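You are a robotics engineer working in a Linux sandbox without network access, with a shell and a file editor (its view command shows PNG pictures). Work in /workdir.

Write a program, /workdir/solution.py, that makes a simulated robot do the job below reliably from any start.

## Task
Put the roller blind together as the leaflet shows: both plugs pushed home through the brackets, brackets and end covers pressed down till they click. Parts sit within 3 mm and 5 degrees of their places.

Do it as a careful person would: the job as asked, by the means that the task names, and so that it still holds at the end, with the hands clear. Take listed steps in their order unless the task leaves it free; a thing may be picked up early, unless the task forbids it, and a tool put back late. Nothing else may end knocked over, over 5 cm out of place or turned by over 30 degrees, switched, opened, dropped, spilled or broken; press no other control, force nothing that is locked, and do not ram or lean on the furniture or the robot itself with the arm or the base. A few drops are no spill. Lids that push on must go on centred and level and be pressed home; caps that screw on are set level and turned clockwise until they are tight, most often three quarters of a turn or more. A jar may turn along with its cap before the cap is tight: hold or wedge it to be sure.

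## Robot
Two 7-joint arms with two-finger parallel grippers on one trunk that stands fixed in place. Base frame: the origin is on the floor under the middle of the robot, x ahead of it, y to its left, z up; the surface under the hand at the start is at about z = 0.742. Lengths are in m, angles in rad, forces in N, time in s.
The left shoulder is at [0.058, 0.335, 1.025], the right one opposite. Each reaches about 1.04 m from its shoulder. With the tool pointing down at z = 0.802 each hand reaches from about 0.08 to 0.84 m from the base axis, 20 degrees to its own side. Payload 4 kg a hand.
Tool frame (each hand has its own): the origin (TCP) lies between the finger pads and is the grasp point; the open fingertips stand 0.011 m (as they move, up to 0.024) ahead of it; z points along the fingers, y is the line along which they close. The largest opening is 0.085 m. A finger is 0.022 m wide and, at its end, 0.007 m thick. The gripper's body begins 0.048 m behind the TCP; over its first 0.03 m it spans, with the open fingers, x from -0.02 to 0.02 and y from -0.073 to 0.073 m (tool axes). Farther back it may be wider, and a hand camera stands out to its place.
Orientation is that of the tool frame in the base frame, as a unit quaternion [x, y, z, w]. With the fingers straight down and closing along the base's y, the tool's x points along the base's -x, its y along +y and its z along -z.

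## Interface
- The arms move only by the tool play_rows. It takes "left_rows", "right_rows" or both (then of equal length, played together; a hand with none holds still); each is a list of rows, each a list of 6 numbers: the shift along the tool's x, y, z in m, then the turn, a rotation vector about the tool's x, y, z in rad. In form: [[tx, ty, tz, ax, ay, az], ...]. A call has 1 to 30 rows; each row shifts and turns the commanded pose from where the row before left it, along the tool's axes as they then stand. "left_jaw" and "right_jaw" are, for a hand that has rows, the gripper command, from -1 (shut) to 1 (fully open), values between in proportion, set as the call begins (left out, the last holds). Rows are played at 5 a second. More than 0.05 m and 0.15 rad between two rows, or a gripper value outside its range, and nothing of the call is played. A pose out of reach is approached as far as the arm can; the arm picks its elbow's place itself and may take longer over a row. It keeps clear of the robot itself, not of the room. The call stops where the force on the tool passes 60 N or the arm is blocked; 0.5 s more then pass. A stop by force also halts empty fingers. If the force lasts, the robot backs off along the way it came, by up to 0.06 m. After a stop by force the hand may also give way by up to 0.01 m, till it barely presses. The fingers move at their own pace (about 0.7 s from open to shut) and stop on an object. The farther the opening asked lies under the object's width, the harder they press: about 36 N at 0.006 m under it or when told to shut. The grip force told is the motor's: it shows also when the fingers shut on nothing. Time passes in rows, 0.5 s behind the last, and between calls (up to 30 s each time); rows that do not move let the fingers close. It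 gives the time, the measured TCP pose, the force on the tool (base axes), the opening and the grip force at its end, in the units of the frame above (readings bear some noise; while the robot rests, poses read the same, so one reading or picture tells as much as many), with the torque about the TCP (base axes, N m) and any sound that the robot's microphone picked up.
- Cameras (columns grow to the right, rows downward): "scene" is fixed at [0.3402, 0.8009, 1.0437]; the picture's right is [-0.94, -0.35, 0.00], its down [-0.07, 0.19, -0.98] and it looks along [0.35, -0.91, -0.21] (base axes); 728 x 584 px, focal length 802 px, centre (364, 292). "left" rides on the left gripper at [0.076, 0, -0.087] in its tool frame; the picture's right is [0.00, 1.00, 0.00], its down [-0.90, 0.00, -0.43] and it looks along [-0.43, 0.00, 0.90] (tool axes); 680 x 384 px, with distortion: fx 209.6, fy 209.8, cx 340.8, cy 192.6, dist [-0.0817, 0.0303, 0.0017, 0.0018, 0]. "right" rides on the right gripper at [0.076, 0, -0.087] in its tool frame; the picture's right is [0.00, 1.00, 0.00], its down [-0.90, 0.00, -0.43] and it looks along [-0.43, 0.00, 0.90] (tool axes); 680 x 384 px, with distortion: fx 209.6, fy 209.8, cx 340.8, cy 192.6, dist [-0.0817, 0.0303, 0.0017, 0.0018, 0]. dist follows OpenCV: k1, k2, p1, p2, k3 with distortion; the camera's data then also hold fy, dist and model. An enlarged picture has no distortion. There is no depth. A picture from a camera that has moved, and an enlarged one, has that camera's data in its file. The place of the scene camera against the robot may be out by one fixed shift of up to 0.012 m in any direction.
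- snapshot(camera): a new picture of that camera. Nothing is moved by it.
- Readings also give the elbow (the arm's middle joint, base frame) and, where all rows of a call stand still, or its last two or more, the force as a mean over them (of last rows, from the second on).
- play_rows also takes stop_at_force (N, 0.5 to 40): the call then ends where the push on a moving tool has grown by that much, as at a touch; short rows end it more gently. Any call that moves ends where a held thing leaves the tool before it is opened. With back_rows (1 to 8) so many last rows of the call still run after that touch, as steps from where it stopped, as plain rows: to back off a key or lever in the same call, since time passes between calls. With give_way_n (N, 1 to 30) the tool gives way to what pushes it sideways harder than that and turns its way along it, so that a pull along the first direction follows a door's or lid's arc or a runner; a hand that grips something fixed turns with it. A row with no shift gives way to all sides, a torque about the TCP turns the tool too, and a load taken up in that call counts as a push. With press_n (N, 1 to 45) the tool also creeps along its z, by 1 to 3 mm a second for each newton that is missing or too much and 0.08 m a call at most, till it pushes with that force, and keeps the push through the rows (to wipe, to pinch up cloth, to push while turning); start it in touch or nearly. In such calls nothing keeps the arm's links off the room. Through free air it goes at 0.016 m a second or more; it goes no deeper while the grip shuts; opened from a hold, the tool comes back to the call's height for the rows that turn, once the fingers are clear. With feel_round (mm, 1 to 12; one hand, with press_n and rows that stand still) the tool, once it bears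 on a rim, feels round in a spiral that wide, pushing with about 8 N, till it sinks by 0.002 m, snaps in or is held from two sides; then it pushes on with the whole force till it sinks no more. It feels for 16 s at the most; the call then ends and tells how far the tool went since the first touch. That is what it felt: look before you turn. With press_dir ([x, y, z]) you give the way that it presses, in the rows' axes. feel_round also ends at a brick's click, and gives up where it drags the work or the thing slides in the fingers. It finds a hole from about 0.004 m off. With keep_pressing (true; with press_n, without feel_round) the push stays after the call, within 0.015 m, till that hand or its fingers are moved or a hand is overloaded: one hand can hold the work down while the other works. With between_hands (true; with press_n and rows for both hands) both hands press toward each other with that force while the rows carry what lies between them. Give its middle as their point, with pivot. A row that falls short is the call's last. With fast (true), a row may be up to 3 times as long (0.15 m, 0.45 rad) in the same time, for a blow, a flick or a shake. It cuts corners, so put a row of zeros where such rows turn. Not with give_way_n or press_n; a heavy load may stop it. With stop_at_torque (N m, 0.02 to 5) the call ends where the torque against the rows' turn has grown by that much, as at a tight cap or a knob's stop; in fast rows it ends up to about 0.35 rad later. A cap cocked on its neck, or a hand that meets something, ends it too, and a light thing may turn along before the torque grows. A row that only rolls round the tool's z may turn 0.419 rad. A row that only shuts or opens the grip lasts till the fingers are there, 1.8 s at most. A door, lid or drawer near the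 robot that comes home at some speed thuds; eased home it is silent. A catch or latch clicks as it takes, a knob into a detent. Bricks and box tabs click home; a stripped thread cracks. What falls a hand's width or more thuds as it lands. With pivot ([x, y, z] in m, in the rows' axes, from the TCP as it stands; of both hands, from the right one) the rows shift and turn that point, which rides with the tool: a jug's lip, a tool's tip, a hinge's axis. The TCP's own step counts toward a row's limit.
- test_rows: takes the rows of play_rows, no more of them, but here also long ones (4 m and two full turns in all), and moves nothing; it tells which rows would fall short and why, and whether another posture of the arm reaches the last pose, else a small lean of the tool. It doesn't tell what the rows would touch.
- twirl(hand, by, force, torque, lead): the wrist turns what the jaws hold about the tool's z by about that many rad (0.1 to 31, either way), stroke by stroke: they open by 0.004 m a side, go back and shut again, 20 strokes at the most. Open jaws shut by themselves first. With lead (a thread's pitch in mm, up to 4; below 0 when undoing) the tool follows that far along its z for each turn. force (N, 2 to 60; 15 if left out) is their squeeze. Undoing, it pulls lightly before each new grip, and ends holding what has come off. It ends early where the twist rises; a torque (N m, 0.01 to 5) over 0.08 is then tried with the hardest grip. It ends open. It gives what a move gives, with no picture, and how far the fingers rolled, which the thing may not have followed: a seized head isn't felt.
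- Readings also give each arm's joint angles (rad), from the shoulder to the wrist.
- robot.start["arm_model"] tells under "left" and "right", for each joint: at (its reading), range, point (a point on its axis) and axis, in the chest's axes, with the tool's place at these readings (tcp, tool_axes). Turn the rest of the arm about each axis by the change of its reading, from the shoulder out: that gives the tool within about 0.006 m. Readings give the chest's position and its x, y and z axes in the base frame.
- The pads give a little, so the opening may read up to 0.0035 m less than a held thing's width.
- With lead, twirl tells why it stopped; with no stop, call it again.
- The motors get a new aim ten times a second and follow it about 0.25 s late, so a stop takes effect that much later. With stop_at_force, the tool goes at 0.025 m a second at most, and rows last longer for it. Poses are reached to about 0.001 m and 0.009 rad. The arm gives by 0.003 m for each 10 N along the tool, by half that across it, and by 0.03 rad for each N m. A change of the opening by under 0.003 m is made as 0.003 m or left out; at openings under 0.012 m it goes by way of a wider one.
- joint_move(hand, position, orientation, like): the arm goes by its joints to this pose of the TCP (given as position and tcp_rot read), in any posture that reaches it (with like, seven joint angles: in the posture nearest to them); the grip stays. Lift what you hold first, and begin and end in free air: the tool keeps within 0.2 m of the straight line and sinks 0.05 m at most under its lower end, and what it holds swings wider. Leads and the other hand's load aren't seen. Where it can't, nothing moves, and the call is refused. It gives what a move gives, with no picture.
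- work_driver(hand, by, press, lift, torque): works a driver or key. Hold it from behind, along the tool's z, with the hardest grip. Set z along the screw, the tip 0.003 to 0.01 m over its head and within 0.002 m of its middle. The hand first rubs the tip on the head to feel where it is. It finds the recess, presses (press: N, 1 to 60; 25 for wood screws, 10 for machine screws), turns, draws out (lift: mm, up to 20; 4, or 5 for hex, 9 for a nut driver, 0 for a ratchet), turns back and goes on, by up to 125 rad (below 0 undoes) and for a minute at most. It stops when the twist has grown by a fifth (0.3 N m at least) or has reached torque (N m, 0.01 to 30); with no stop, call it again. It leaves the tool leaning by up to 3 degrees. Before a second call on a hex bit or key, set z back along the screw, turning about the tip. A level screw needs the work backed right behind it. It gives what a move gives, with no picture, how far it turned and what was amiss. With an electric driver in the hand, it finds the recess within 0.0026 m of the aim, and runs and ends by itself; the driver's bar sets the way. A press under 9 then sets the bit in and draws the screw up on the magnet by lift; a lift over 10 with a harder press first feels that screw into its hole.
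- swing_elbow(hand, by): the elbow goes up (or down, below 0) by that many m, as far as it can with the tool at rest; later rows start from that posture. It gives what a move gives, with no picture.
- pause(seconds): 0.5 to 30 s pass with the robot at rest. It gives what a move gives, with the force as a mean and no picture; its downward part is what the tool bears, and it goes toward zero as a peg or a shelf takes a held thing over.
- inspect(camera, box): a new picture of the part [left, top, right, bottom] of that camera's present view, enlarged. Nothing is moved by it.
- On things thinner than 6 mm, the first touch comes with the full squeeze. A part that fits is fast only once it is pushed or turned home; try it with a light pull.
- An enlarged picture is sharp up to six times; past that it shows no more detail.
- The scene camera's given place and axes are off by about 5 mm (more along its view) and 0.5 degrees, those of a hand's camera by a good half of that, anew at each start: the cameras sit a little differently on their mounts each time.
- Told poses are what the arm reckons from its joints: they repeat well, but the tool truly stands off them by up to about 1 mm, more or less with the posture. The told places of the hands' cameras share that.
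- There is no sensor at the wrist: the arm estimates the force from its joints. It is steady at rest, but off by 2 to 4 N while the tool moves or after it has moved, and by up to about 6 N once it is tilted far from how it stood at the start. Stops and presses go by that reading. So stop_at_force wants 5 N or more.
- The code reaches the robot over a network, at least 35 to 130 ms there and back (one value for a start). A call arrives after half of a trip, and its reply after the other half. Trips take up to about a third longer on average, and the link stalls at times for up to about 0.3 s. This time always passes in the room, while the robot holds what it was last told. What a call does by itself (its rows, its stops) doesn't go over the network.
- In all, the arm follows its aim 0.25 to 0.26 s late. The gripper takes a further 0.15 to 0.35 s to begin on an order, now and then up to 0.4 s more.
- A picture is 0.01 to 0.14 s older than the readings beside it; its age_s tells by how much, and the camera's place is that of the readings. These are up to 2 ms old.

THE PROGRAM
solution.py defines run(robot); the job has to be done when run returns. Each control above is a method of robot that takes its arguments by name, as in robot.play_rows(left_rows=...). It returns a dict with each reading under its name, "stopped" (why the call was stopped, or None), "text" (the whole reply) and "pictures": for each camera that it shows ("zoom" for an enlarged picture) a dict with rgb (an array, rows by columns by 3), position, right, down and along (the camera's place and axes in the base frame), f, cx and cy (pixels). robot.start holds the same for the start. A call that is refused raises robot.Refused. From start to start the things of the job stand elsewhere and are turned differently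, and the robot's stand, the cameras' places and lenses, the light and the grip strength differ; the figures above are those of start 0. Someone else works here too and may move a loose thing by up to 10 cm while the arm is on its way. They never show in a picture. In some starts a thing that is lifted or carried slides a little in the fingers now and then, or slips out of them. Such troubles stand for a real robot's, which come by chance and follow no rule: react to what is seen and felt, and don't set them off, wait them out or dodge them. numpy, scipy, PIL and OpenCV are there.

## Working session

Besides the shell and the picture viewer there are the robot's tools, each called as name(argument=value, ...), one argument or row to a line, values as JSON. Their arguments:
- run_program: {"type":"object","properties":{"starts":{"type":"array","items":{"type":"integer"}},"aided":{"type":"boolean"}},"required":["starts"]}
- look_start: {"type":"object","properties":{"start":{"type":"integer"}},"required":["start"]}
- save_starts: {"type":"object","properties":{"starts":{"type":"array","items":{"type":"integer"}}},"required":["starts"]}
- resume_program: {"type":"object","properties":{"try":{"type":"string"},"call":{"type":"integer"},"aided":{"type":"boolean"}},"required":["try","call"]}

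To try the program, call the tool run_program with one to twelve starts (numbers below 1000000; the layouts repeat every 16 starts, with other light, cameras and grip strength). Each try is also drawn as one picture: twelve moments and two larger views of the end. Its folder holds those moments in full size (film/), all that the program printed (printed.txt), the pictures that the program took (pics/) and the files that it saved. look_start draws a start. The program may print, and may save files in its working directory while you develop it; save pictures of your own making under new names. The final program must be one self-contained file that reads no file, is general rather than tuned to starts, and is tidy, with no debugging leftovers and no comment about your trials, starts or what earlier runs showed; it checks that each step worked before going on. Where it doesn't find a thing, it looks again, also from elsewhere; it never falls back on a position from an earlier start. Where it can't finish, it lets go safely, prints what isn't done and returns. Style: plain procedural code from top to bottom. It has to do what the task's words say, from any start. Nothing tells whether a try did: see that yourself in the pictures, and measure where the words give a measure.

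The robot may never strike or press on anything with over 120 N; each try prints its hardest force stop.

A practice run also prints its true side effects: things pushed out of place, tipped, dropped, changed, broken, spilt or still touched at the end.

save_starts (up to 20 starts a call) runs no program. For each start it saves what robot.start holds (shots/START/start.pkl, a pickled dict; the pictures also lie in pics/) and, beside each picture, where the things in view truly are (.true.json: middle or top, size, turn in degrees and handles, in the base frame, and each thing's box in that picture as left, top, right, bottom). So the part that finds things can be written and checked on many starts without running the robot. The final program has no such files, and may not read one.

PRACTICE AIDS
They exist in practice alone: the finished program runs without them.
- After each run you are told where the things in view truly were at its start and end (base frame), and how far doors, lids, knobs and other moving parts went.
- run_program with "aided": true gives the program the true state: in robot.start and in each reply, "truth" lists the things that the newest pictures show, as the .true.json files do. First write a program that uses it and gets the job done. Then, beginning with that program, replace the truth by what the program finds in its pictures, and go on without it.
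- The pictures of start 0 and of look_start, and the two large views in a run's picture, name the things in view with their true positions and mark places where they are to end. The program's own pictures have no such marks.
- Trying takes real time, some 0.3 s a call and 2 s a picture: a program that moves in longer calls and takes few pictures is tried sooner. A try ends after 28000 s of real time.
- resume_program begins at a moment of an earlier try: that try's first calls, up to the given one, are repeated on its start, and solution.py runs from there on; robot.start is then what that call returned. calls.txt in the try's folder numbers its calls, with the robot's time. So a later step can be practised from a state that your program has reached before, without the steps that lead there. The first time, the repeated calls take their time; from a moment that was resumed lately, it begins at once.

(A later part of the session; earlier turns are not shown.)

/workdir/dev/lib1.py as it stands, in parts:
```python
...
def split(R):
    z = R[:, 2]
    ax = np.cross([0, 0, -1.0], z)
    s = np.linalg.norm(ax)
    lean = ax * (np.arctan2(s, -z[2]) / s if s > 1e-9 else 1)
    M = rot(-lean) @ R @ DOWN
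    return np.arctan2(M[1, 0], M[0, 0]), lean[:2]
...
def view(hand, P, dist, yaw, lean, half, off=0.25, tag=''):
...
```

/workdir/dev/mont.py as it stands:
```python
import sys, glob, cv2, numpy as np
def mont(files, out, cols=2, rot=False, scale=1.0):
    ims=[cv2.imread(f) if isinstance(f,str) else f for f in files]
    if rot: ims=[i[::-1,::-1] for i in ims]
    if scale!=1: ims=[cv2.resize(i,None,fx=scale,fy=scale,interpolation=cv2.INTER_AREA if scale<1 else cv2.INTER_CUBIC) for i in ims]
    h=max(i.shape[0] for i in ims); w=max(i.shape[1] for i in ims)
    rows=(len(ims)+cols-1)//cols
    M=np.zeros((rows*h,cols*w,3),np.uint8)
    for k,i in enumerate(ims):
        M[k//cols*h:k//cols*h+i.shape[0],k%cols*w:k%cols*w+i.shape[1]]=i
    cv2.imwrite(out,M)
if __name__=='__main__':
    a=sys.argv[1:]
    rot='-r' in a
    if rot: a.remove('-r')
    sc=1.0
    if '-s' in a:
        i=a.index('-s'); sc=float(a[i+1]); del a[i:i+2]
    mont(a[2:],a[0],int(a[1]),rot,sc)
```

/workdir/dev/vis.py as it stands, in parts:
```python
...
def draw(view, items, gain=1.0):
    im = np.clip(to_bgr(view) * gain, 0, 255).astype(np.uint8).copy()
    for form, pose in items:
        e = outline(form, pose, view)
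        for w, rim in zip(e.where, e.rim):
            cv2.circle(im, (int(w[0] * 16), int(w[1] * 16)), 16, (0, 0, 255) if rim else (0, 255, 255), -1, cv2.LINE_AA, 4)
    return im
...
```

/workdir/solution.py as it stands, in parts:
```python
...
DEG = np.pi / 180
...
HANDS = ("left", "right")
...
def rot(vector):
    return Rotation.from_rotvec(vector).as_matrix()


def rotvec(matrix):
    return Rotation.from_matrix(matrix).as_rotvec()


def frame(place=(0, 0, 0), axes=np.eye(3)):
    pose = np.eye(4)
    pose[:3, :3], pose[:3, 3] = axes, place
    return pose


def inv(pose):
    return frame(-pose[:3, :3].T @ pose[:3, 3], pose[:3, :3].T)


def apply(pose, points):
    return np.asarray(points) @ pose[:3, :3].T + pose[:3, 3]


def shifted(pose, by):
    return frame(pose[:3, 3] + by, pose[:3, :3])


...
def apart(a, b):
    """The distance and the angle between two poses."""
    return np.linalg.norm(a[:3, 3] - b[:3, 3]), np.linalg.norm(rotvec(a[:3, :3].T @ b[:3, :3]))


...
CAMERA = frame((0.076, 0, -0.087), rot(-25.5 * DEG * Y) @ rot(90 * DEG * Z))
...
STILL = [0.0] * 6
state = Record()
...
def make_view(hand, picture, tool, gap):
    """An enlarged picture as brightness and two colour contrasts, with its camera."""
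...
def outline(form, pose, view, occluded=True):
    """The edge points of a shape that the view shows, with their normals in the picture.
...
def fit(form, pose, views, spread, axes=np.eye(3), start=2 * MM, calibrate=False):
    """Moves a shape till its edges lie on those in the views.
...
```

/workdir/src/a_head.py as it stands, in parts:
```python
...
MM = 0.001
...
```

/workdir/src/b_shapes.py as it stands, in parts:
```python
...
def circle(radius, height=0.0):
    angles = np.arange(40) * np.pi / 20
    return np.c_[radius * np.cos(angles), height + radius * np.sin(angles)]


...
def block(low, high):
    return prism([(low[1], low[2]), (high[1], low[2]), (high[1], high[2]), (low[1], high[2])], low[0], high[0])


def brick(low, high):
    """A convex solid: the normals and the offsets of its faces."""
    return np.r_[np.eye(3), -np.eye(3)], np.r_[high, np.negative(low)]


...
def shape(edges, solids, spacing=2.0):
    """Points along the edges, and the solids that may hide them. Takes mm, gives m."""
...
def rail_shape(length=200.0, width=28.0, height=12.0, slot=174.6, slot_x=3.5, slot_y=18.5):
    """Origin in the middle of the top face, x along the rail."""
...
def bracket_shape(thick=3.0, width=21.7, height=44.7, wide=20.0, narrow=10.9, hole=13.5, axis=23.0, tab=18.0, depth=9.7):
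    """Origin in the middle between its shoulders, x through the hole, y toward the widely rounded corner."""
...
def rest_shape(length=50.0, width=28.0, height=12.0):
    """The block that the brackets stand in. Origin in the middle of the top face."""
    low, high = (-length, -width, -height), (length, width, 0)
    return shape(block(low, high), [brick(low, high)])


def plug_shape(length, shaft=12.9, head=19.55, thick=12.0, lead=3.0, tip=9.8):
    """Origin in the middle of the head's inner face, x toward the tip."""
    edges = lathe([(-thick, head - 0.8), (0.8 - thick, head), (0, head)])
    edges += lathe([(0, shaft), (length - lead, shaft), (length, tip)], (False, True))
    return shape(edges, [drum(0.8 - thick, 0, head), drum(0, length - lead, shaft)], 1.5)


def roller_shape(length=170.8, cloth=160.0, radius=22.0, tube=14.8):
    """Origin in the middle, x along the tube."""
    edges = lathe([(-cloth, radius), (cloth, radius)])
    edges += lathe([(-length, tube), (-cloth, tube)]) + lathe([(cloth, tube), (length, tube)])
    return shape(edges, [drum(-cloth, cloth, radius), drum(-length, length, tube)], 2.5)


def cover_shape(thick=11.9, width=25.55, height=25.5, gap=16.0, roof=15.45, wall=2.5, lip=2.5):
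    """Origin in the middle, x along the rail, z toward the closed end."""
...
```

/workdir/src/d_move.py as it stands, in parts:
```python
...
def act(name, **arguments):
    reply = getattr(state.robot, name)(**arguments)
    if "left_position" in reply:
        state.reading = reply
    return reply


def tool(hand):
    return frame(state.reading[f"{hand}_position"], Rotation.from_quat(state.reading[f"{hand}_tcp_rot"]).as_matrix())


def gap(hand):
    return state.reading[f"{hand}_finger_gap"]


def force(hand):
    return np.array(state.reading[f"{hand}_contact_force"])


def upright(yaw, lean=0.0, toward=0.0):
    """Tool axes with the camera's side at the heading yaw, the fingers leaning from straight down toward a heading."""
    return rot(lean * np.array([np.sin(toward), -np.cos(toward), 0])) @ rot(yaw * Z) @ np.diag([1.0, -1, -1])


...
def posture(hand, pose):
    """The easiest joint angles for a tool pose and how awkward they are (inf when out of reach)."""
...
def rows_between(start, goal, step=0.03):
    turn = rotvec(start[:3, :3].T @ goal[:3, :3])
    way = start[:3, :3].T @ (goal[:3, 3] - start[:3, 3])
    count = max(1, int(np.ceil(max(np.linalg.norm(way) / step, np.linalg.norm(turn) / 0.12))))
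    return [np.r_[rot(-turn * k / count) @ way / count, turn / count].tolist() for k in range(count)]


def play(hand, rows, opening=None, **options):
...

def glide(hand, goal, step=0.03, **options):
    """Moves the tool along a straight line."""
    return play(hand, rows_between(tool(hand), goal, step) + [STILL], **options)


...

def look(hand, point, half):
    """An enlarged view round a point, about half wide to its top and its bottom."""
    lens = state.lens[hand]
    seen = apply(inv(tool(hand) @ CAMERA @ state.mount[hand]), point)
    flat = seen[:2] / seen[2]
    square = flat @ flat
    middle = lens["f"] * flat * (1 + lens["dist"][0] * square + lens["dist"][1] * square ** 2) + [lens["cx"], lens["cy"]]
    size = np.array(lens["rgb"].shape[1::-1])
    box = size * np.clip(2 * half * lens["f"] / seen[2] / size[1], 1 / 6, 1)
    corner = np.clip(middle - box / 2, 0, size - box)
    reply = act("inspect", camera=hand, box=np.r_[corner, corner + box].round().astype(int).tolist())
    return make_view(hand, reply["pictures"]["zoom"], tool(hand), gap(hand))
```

```bash
cd /workdir; head -22 runs/006_start7/printed.txt | cut -c1-400
```

```text
jm err [-0.2 -0.6 -0.1] [-0.24 -0.01  0.1 ] F [ 1.6 -0.4 -0.1] None t 8.5
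    (array([-0.81,  0.15, -1.04,  1.94,  0.2 ,  0.98, -0.31]), np.float64(0.008952578124681376)) [-0.75, 0.162, -0.951, 1.927, 0.195, 0.979, -0.283] 
jm err [-0.1  0.  -0.1] [0.   0.22 0.  ] F [0.6 1.9 0.8] None t 17.0
    (array([-0.81,  0.15, -1.04,  1.94,  0.2 ,  0.98, -0.31]), np.float64(0.008952578124681376)) [-0.761, 0.169, -0.967, 1.923, 0.201, 0.984, -0.29] 
jm err [-0.3  0.2 -0.4] [-0.05 -0.15  0.03] F [0.2 1.6 1.4] None t 22.6
    (array([ 0.4 ,  0.8 , -0.  ,  1.1 ,  0.14,  0.97, -1.97]), np.float64(0.12821854704419067)) [0.405, 0.787, 0.021, 1.131, 0.122, 0.948, -1.95] 
jm err [-0.3  0.   0. ] [ 0.09 -0.03 -0.27] F [1.  1.3 0.6] None t 31.9
    (array([0.55, 0.47, 0.  , 1.98, 0.94, 0.93, 0.98]), np.float64(0.16948009380577164)) [0.522, 0.464, -0.017, 1.998, 0.956, 0.92, 0.969] 
jm err [-0.4  0.  -0.1] [ 0.01 -0.02 -0.11] F [-0.3  2.2  0. ] None t 36.0
    (array([ 0.16,  0.65,  0.  ,  1.44,  0.04,  0.85, -0.19]), np.float64(0.010317166273742507)) [0.157, 0.644, 0.01, 1.454, 0.031, 0.846, -0.168] 
glide err [ 0.1  0.2 -0.1] [ 0.01  0.09 -0.11] F [0.7 1.3 1.7] None t 37.4
glide err [0.3 0.1 0.3] [ 0.01  0.09 -0.11] F [0.7 1.3 1.8] None t 38.5
glide err [0.3 0.1 0.3] [-0.03  0.09  0.34] F [0.9 1.5 1.8] None t 39.5
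glide err [-0.6 -1.  -0.8] [ 0.01  0.09 -0.11] F [1.  0.9 1.2] None t 40.5
glide err [0.3 0.9 0.5] [ 0.16 -0.27 -0.05] F [0.6 1.5 0.4] None t 41.6
glide err [-0.7 -0.9 -0.1] [-0.1  -0.06  0.15] F [1.4 1.  0.3] None t 42.6
glide err [0.5 0.6 0.3] [-0.1  -0.06  0.15] F [0.8 0.6 1. ] None t 43.7
glide err [0.3 0.4 0.2] [-0.18 -0.07 -0.21] F [0.4 1.  0.3] None t 44.7
still err [0.3 0.3 0.2] [-0.16 -0.07 -0.32] F [0.3 1.2 0.3] None t 45.5
still err [0.3 0.3 0.2] [-0.16 -0.07 -0.32] F [0.4 1.2 0.2] None t 46.4
still err [0.3 0.3 0.2] [-0.16 -0.07 -0.32] F [0.3 1.1 0.3] None t 47.2
0.3mm err [0.3 0.3 0.2] [-0.16 -0.07 -0.32] F [0.4 1.1 0.2] None t 48.2
```

```bash
cd /workdir; cat >> src/b_shapes.py <<'E'

def fingertip(opening):
    """How far the fingertips stand ahead of the TCP."""
    return 0.011 + 0.0533 * (np.sqrt(1 - ((opening / 2 - 0.0052) / 0.057) ** 2) - 0.756)


def hand_boxes(opening):
    """Boxes (lowest and highest corner, in mm and the tool's axes) that hold the fingers and their links."""
    tip, half = fingertip(opening) / MM, opening / 2 / MM
    knuckle = max(half + 30, 62)
    right = [((-11, half, tip - 38), (11, half + 7.5, tip)), ((-11, half + 4, tip - 38), (11, half + 12, tip - 14)),
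             ((-14, half + 1, tip - 52), (14, half + 27, tip - 36)), ((-20, 0, -80), (20, knuckle, tip - 62)),
             ((-19, max(half - 12, 3), -52), (19, half + 30, tip - 42))]
    return right + [((low[0], -high[1], low[2]), (high[0], -low[1], high[2])) for low, high in right]

E
cat > dev/t3.py <<'E'
exec(open('/workdir/dev/vis.py').read())
V = pickle.load(open('/workdir/runs/006_start7/views.pkl', 'rb'))
out=[]
for v in V:
    B = hand_boxes(v.gap)
    form = shape(sum([block(*b) for b in B], []), [brick(*b) for b in B], 1.0)
    out.append(draw(v, [(form, v.tool)], 2.0))
mont(out, '/workdir/dev/m.png', 2)
E
python3 dev/t3.py
```

```text
(no output)
```

View /workdir/dev/m.png

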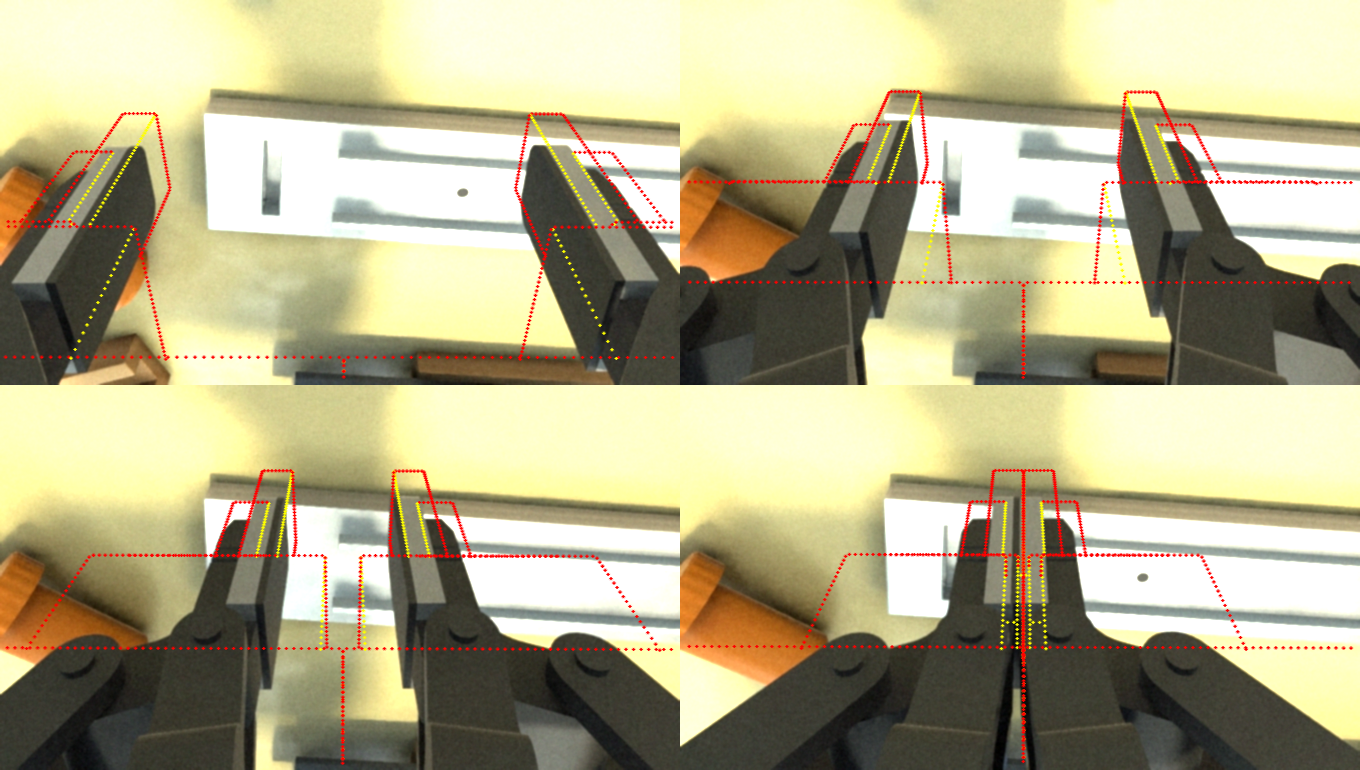

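```bash
cd /workdir; python3 - <<'E'
s=open('src/b_shapes.py').read()
a=s.index('    right = [((-11'); b=s.index('    return right +')
s=s[:a]+'''    right = [((-11, half, tip - 38), (11, half + 7.5, tip)), ((-7.5, half + 7, tip - 46), (7.5, half + 13, tip - 12)),
             ((-19.5, half - 1, tip - 60), (19.5, half + 13, tip - 45)), ((-14, half + 10, tip - 62), (14, half + 31, tip - 47)),
             ((-20, max(half - 15, 1), -50), (20, knuckle, tip - 60)), ((-20, 0, -80), (20, knuckle, -48))]
'''+s[b:]
s+='''

RAIL, BRACKET, REST, ROLLER, COVER = rail_shape(), bracket_shape(), rest_shape(), roller_shape(), cover_shape()
SPRING_PLUG, IDLE_PLUG = plug_shape(55.0), plug_shape(28.0)

'''
open('src/b_shapes.py','w').write(s)
s=open('src/d_move.py').read()
a=s.index('def glide'); b=s.index('def look')
s=s[:a]+'''def aim(hand):
    """The commanded pose: the last goal while the tool is there, else the pose that is read."""
    distance, angle = apart(state.aim[hand], tool(hand))
    return state.aim[hand] if distance < 1.8 * MM and angle < 1.0 * DEG else tool(hand)


def glide(hand, goal, step=0.03, **options):
    """Moves the tool along a straight line."""
    rows = rows_between(aim(hand), goal, step) + [STILL]
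    state.aim[hand] = goal
    return play(hand, rows, **options)


def joint_move(hand, goal):
    state.aim[hand] = goal
    return act("joint_move", hand=hand, position=goal[:3, 3].tolist(), like=posture(hand, goal)[0].tolist(),
               orientation=Rotation.from_matrix(goal[:3, :3]).as_quat().tolist())


'''+s[b:]
s=s.replace('''    return make_view(hand, reply["pictures"]["zoom"], tool(hand), gap(hand))''','''    view = make_view(hand, reply["pictures"]["zoom"], tool(hand), gap(hand))
    view.hiders = [([(n, d * MM) for n, d in (brick(*box) for box in hand_boxes(gap(hand)))], tool(hand), 0.4 * MM)]
    return view


def viewpoint(point, axes, distance, above=0.25):
    """The tool pose from which the camera sees a point at a distance, above its picture's middle by an angle."""
    sight = apply(CAMERA, distance * np.array([0, -np.sin(above), np.cos(above)]))
    return frame(point - axes @ sight, axes)''')
open('src/d_move.py','w').write(s)
E
cat > dev/dbg.py <<'E'

import pickle
np.set_printoptions(suppress=True, precision=2, linewidth=200)
_n = [0]
def show(T): return '%s %s' % (np.round(T[:3, 3] * 1e3, 2), np.round(Rotation.from_matrix(T[:3, :3]).as_euler('ZYX', degrees=True), 2))
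def dd(A, B): return '%s %s' % (np.round((A[:3, 3] - B[:3, 3]) * 1e3, 2), np.round(np.degrees(rotvec(A[:3, :3] @ B[:3, :3].T)), 2))
def to_bgr(view):
    l, b, r = np.moveaxis(view.image, 2, 0); b = b / 3; r = r / 2
    m = l - b / 3
    return np.clip(np.exp(np.dstack([m + b, m - r / 2, m + r / 2])) - 12, 0, 255).astype(np.uint8)
def dump(tag, view, items):
    im = to_bgr(view); im = np.clip(im * (130 / max(im.mean(), 60)), 0, 255).astype(np.uint8).copy()
    for form, pose in items:
        e = outline(form, pose, view)
        for w, rim in zip(e.where, e.rim):
            cv2.circle(im, (int(w[0] * 16), int(w[1] * 16)), 12, (0, 0, 255) if rim else (0, 255, 255), -1, cv2.LINE_AA, 4)
    _n[0] += 1
    cv2.putText(im, '%d %s' % (_n[0], tag), (4, 14), 0, 0.5, (255, 255, 255))
    cv2.imwrite('dbg_%03d_%s.jpg' % (_n[0], tag.replace(' ', '_')), im)
def told(tag, hand, r, goal=None):
    extra = [l for l in r['text'].split('\n') if not l.startswith(('left_', 'right_', 'chest', 'time', 'left joints', 'right joints'))]
    print(tag, 't', r['time'], 'at', dd(tool(hand), goal) if goal is not None else show(tool(hand)), 'F', force(hand), 'gap', gap(hand), extra)
E
cat > dev/e2.py <<'E'
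def truth(name):
    return [t for t in state.robot.start['truth'] if t['name'] == name]
TABLE = np.array([5 * MM] * 3 + [0.05 * DEG, 0.05 * DEG, 3 * DEG])
def best_tool(hand, poses):
    return min(poses, key=lambda p: posture(hand, p)[1])
FLIP = frame(axes=rot(np.pi * Z))
def run(robot):
    state.robot = robot; state.reading = robot.start; state.mount = {h: np.eye(4) for h in HANDS}; state.lens = robot.start['pictures']
    state.aim = {h: tool(h) for h in HANDS}
    t = truth('blind rail')[0]
    rail = frame(np.array(t['centre']) + [0, 0, 0.003], rot(t['yaw'] * DEG * Z))
    joint_move('right', frame([0.4, -0.3, 1.0], upright(0, 0.15))); joint_move('left', frame([0.4, 0.3, 1.0], upright(0, 0.15)))
    for hand, s in (('right', 1), ('left', -1)):
        views = []
        joint_move(hand, viewpoint(apply(rail, [s * 0.08, 0, 0]), upright(0, 0.15), 0.33)); views.append(look(hand, rail[:3, 3], 0.14))
        end = apply(rail, [s * 0.17, 0, 0])
        for yaw, lean, toward in ((0, 0.1, 0), (1.7, 0.25, -1.5), (-1.7, 0.25, 1.5), (3.0 * -s * 0.8, 0.35, 0)):
            joint_move(hand, viewpoint(end, upright(yaw, lean, toward), 0.2)); views.append(look(hand, end, 0.045))
        r = fit(RAIL, rail, views[:1], TABLE * 2, start=5 * MM)
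        for st in (5, 2): r = fit(RAIL, r.pose, views, TABLE, start=st * MM, calibrate=True)
        print(hand, show(r.pose), r.share, show(state.mount[hand]))
        for v in views: dump('cal', v, [(RAIL, r.pose)])
        joint_move(hand, frame([0.4, -s * 0.35, 1.0], upright(0, 0.15)))
    rail = r.pose
    hand = 'left'
    for t, s in zip(sorted(truth('blind bracket'), key=lambda t: -t['centre'][1]), (-1, 1)):
        B = frame(np.array(t['centre']) - [0, 0, 0.0172], rot(t['yaw'] * DEG * Z))
        lean = 20 * DEG if s < 0 else 30 * DEG
        # grasp in the bracket's axes: closing along x
        z = np.array([0, np.sin(lean), -np.cos(lean)])
        G = frame(np.array([0, 0, 0.038]) - 0.003 * z, np.c_[np.cross(-X, z), -X, z])
        print('posture', posture(hand, B @ G)[1], (B @ G)[:3, 0])
        back = lambda T, d: T @ frame([0, 0, -d])
        play(hand, [STILL], opening=0.03)
        joint_move(hand, shifted(B @ G, [-0.02, 0, 0.09]))
        v = look(hand, apply(B, [0, 0, 0.02]), 0.05)
        r = fit(BRACKET, B, [v], TABLE * [1, 1, 0.1, 10, 10, 1], start=2 * MM); B = r.pose
        print('bracket', show(B), r.share, r.doubt * 1e3); dump('bracket', v, [(BRACKET, B)])
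        glide(hand, back(B @ G, 0.04)); told('down', hand, glide(hand, B @ G, 0.01), B @ G)
        told('grip', hand, play(hand, [STILL], opening=0), B @ G)
        held = inv(tool(hand)) @ B
        told('lift', hand, glide(hand, shifted(B @ G, 0.09 * Z), 0.015))
        seat = rail @ frame([s * 0.1746, 0, 0])
        HELD = np.array([2 * MM, 0.5 * MM, 2 * MM, 0.3 * DEG, 3 * DEG, 0.3 * DEG])
        joint_move(hand, shifted(seat @ inv(held), 0.1 * Z))
        glide(hand, shifted(seat @ inv(held), 0.016 * Z))
        for k in range(2):
            v = look(hand, apply(seat, [0, 0, 0.015]), 0.042)
            r = fit(BRACKET, tool(hand) @ held, [v], HELD, tool(hand)[:3, :3], start=1.5 * MM)
            print('in hand', dd(inv(tool(hand)) @ r.pose, held), r.share, r.doubt * 1e3); held = inv(tool(hand)) @ r.pose
            v.hiders.append((BRACKET.solids, r.pose, 1 * MM))
            q = fit(RAIL, rail, [v], TABLE * [1, 1, 0.1, 1, 1, 0.1], start=2 * MM)
            print('rail', dd(q.pose @ frame([s * 0.1746, 0, 0]), seat), q.share); seat = q.pose @ frame([s * 0.1746, 0, 0])
            dump('rail', v, [(RAIL, q.pose)]); v.hiders.pop(); dump('held', v, [(BRACKET, r.pose)])
            goal = seat @ inv(held)
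            told('over', hand, glide(hand, shifted(goal, 0.012 * Z)), goal)
        down = (tool(hand)[:3, :3].T @ -Z).tolist()
        told('touch', hand, glide(hand, shifted(goal, -0.002 * Z), 0.001, stop_at_force=6), goal)
        told('feel', hand, play(hand, [STILL] * 5, press_n=15, press_dir=down, feel_round=3), goal)
        for f in (25, 35, 45, 2):
            told('press %d' % f, hand, play(hand, [STILL] * 8, press_n=f, press_dir=down), goal)
        told('open', hand, play(hand, [STILL], opening=0.03), goal)
        told('up', hand, glide(hand, shifted(tool(hand), 0.09 * Z)), goal)
        joint_move(hand, viewpoint(seat[:3, 3], upright(-s * 1.2, 0.3, 0), 0.2)); v = look(hand, apply(seat, [0, 0, 0.02]), 0.045)
        r = fit(BRACKET, seat, [v], TABLE * [1, 1, 1, 20, 20, 1]); v.hiders.append((BRACKET.solids, r.pose, 1 * MM)); q = fit(RAIL, rail, [v], TABLE); v.hiders.pop()
        print('seated', show(inv(q.pose) @ r.pose), r.share); dump('seated', v, [(BRACKET, r.pose)])
        glide(hand, shifted(tool(hand), 0.06 * Z))
    print('MOUNT', {h: state.mount[h].round(6).tolist() for h in HANDS})
E
cat src/[a-y]_*.py dev/dbg.py dev/e2.py > solution.py
```

```text
(no output)
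```

run_program(
  starts=[0],
  aided=true,
)

```text
start 0: the program ran to its end; ended at 210 s after 72 calls; force stops 0; side effects: none; picture: runs/007_start0/film.png
truly, at the start (base frame, m): blind rail middle [0.646, 0.036, 0.751], turned -90.0 degrees; blind roller middle [0.504, 0.071, 0.77], turned -98.0 degrees; spring plug middle [0.691, 0.341, 0.759], turned -157.0 degrees; idle plug middle [0.654, -0.238, 0.759], turned -104.0 degrees; blind bracket middle [0.746, 0.218, 0.773], turned -84.0 degrees; blind bracket middle [0.751, 0.168, 0.773], turned -84.0 degrees; end cover middle [0.737, 0.049, 0.755], turned 159.0 degrees; end cover middle [0.731, -0.165, 0.755], turned 45.0 degrees; plug rest middle [0.529, -0.2, 0.75], turned -93.0 degrees; plug rest middle [0.561, 0.321, 0.75], turned 87.0 degrees; roller rest middle [0.504, 0.071, 0.748], turned -98.0 degrees; backup power module middle [0.505, -0.351, 0.761], turned -93.0 degrees; data module middle [0.595, -0.356, 0.761], turned -93.0 degrees; switch module middle [0.684, -0.362, 0.761], turned -93.0 degrees; bracket rest middle [0.748, 0.193, 0.748], turned -84.0 degrees; network module middle [0.5, -0.431, 0.761], turned -93.0 degrees
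truly, at the end (base frame, m): blind rail middle [0.654, 0.041, 0.751], turned -90.0 degrees; blind roller middle [0.504, 0.071, 0.77], turned -98.0 degrees; spring plug middle [0.691, 0.341, 0.759], turned -157.0 degrees; idle plug middle [0.654, -0.238, 0.759], turned -104.0 degrees; blind bracket middle [0.654, 0.216, 0.773], turned -90.0 degrees; blind bracket middle [0.749, 0.168, 0.777], turned -85.0 degrees; end cover middle [0.737, 0.049, 0.755], turned 159.0 degrees; end cover middle [0.731, -0.165, 0.755], turned 45.0 degrees; plug rest middle [0.529, -0.2, 0.75], turned -93.0 degrees; roller rest middle [0.504, 0.071, 0.748], turned -98.0 degrees; backup power module middle [0.505, -0.351, 0.761], turned -93.0 degrees; network module middle [0.5, -0.431, 0.761], turned -93.0 degrees; data module middle [0.595, -0.356, 0.761], turned -93.0 degrees; switch module middle [0.684, -0.362, 0.761], turned -93.0 degrees; power module middle [0.59, -0.436, 0.761], turned -93.0 degrees; roller blind leaflet middle [0.905, -0.02, 0.875], turned -94.0 degrees
1  1.6  3.1] gap 0.0299 []
up t 130.6 at [-2.16  2.87 74.97] [-0.24 -0.24 -0.37] F [ 0.4 -0.4 -2. ] gap 0.0299 []
seated [-174.58   -0.88    3.25] [ 0.48 -0.4  -0.1 ] 0.8043197550310565
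posture 0.2393349304432057 [-0.86 -0.09 -0.5 ]
bracket [750.92 166.99 755.83] [-83.88  -0.29  -0.01] 0.9320314943963219 [0.43 0.07 0.43 2.32 8.58 2.7 ]
down t 160.8 at [0.09 0.17 0.18] [0.18 0.08 0.03] F [0.  0.6 0.3] gap 0.0299 []
grip t 162.2 at [0.09 0.17 0.18] [0.18 0.08 0.03] F [0.2 0.7 0.4] gap 0.0061 []
lift t 163.8 at [749.1 167.5 872.5] [-173.8    29.93 -179.88] F [-0.1  0.6 -0.5] gap 0.0 ['stopped in row 6 (left hand): the held thing left the tool; the commanded pose is now the measured one']
in hand [-0.46  0.76 -0.22] [0.03 0.38 0.09] 0.24333212394201242 [ 0.79  0.17  1.84  4.56 44.35  5.04]
rail [-3.98  1.68  0.76] [-0.04 -0.01  0.33] 0.9281906130404002
over t 168.4 at [ 0.13  0.39 12.71] [ 0.23  0.06 -0.03] F [ 0.6 -1.5  0.1] gap 0.0 []
in hand [ 2.2  -0.31  0.58] [ 0.   -0.19 -0.05] 0.38139514419224774 [ 0.58  0.15  1.77  4.56 43.71  4.98]
rail [ 1.45 -0.36 -0.95] [ 0.02  0.01 -0.02] 0.8277159964943267
over t 169.5 at [-0.07  0.17 12.05] [ 0.3  -0.03  0.06] F [0.4 1.  0.3] gap 0.0 []
touch t 173.2 at [-0.67 -0.33 -2.65] [ 0.19 -0.14  0.03] F [-0.4 -0.7  0.5] gap 0.0 []
feel t 191.0 at [  1.73  -0.23 -13.75] [-0.14 -0.36  1.25] F [-1.2  4.   7.1] gap 0.0 ['the left tool went since the first touch: [0.0025, -0.0001, -0.0001]']
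press 25 t 193.1 at [  3.23  -5.13 -14.05] [-0.73 -1.31 -0.1 ] F [-5.2  4.5 25.3] gap 0.0 []
press 35 t 195.3 at [  3.23  -5.23 -14.25] [-0.87 -1.45 -0.02] F [-9.8  8.3 34.8] gap 0.0 []
press 45 t 197.9 at [  8.93 -11.13 -14.45] [-2.14 -2.65 -0.12] F [-0.7  0.4  2.2] gap 0.0 ['stops so far: 1', 'stopped in row 8 (left hand): the arm was blocked; the commanded pose is now the measured one']
press 2 t 200.1 at [  9.13 -11.53 -14.15] [-1.92 -2.76 -0.07] F [-0.6  0.5  2.9] gap 0.0 ['stops so far: 1']
open t 201.3 at [  8.83 -12.23 -13.85] [-2.   -2.76 -0.21] F [-0.1  0.6  1.8] gap 0.0299 ['stops so far: 1']
up t 202.6 at [  9.03 -11.33  74.15] [-2.03 -2.76 -0.1 ] F [0.6 0.7 0. ] gap 0.0299 ['stops so far: 1']
seated [172.15  -1.33   1.58] [-0.31  1.31 -0.01] 0.3644780891230404
MOUNT {'left': [[0.999994, 0.003429, 0.000492, 0.001026], [-0.003428, 0.999992, -0.001861, 0.001645], [-0.000498, 0.001859, 0.999998, -0.001653], [0.0, 0.0, 0.0, 1.0]], 'right': [[1.0, 0.0, 0.0, 0.0], [0.0, 1.0, -0.0, 0.0], [0.0, -0.0, 1.0, 0.0], [0.0, 0.0, 0.0, 1.0]]}
```

```bash
cd /workdir; head -24 runs/007_start0/printed.txt | cut -c1-400; python3 dev/mont.py dev/m.png 2 runs/007_start0/dbg_01[1-6]*
```

```text
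right [645.93  35.97 753.86] [-90.43   0.02  -0.01] 0.9187760513212919 [ 1.47  2.25 -3.96] [ 0.23 -0.17  0.03]
left [647.2   35.08 753.31] [-89.93   0.11   0.01] 0.9116424890079335 [ 1.03  1.64 -1.65] [-0.2   0.03  0.11]
posture 0.2203565261438255 [-0.93 -0.1  -0.34]
bracket [746.08 217.17 755.68] [-83.83  -0.22   0.06] 0.9329054580155459 [0.39 0.07 0.45 2.28 8.44 2.82]
down t 103.3 at [-0.1   0.49 -0.1 ] [-0.14 -0.01 -0.18] F [-0.4 -1.   0.3] gap 0.0299 []
grip t 104.5 at [-0.1   0.49  0.1 ] [-0.14 -0.01 -0.18] F [-0.3 -0.9  0.5] gap 0.0061 []
lift t 106.4 at [744.4 217.3 887.3] [-173.88   20.06 -179.62] F [ 0.3 -0.5 -1.5] gap 0.0061 []
in hand [0.6  0.71 0.96] [ 0.47 -0.38 -0.1 ] 0.7676518321455169 [ 0.76  0.15  1.52  3.69 40.54  4.8 ]
rail [1.06 0.26 0.07] [-0.01 -0.02  0.18] 0.8626678830646616
over t 110.6 at [-0.08  0.1  12.47] [ 0.02 -0.17 -0.05] F [0.2 0.2 1.2] gap 0.0061 []
in hand [ 0.27 -0.44 -0.05] [ 0.06  0.51 -0.1 ] 0.8572493014733029 [ 0.68  0.14  0.73  3.48 41.09  4.86]
rail [-0.02 -0.34  0.06] [ 0.   -0.    0.01] 0.8599819817428835
over t 111.7 at [-0.06  0.17 12.37] [-0.08  0.34  0.01] F [0.3 0.1 1.2] gap 0.0061 []
touch t 114.1 at [ 0.34 -0.23  8.37] [ 0.15 -0.13  0.05] F [0.9 0.  0.7] gap 0.0061 ["stopped in row 9 (left hand): the force on the tool changed by as much as was asked; the commanded pose now lies on the row's line, as far along as the tool got"]
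feel t 119.3 at [-2.46  2.37  0.47] [-0.4  -0.35 -0.16] F [ 0.4 -0.9  1.2] gap 0.0061 ['the left tool went since the first touch: [-0.0028, 0.0025, -0.008]', 'heard: snap', 'stopped in row 5 (left hand): it sank and bears again, or is held from two sides; the commanded pose is now the measured one']
press 25 t 121.4 at [-0.56  1.97  0.07] [-0.49 -1.28 -0.3 ] F [-8.8  1.3 24.4] gap 0.0061 []
press 35 t 123.6 at [ 1.24  1.87 -0.73] [-0.6  -1.99 -0.32] F [-12.4   2.6  34.9] gap 0.0061 []
press 45 t 125.8 at [  3.84   1.67 -14.63] [-0.37 -1.99 -0.28] F [-12.1   4.7  45.3] gap 0.0061 []
press 2 t 127.9 at [ -0.96   1.97 -14.23] [-0.57 -0.83  0.15] F [ 3.2 -0.4  3.3] gap 0.0061 []
open t 129.3 at [ -2.86   3.27 -15.13] [-0.13 -0.01 -0.35] F [-0.1  1.6  3.1] gap 0.0299 []
up t 130.6 at [-2.16  2.87 74.97] [-0.24 -0.24 -0.37] F [ 0.4 -0.4 -2. ] gap 0.0299 []
seated [-174.58   -0.88    3.25] [ 0.48 -0.4  -0.1 ] 0.8043197550310565
posture 0.2393349304432057 [-0.86 -0.09 -0.5 ]
bracket [750.92 166.99 755.83] [-83.88  -0.29  -0.01] 0.9320314943963219 [0.43 0.07 0.43 2.32 8.58 2.7 ]
```

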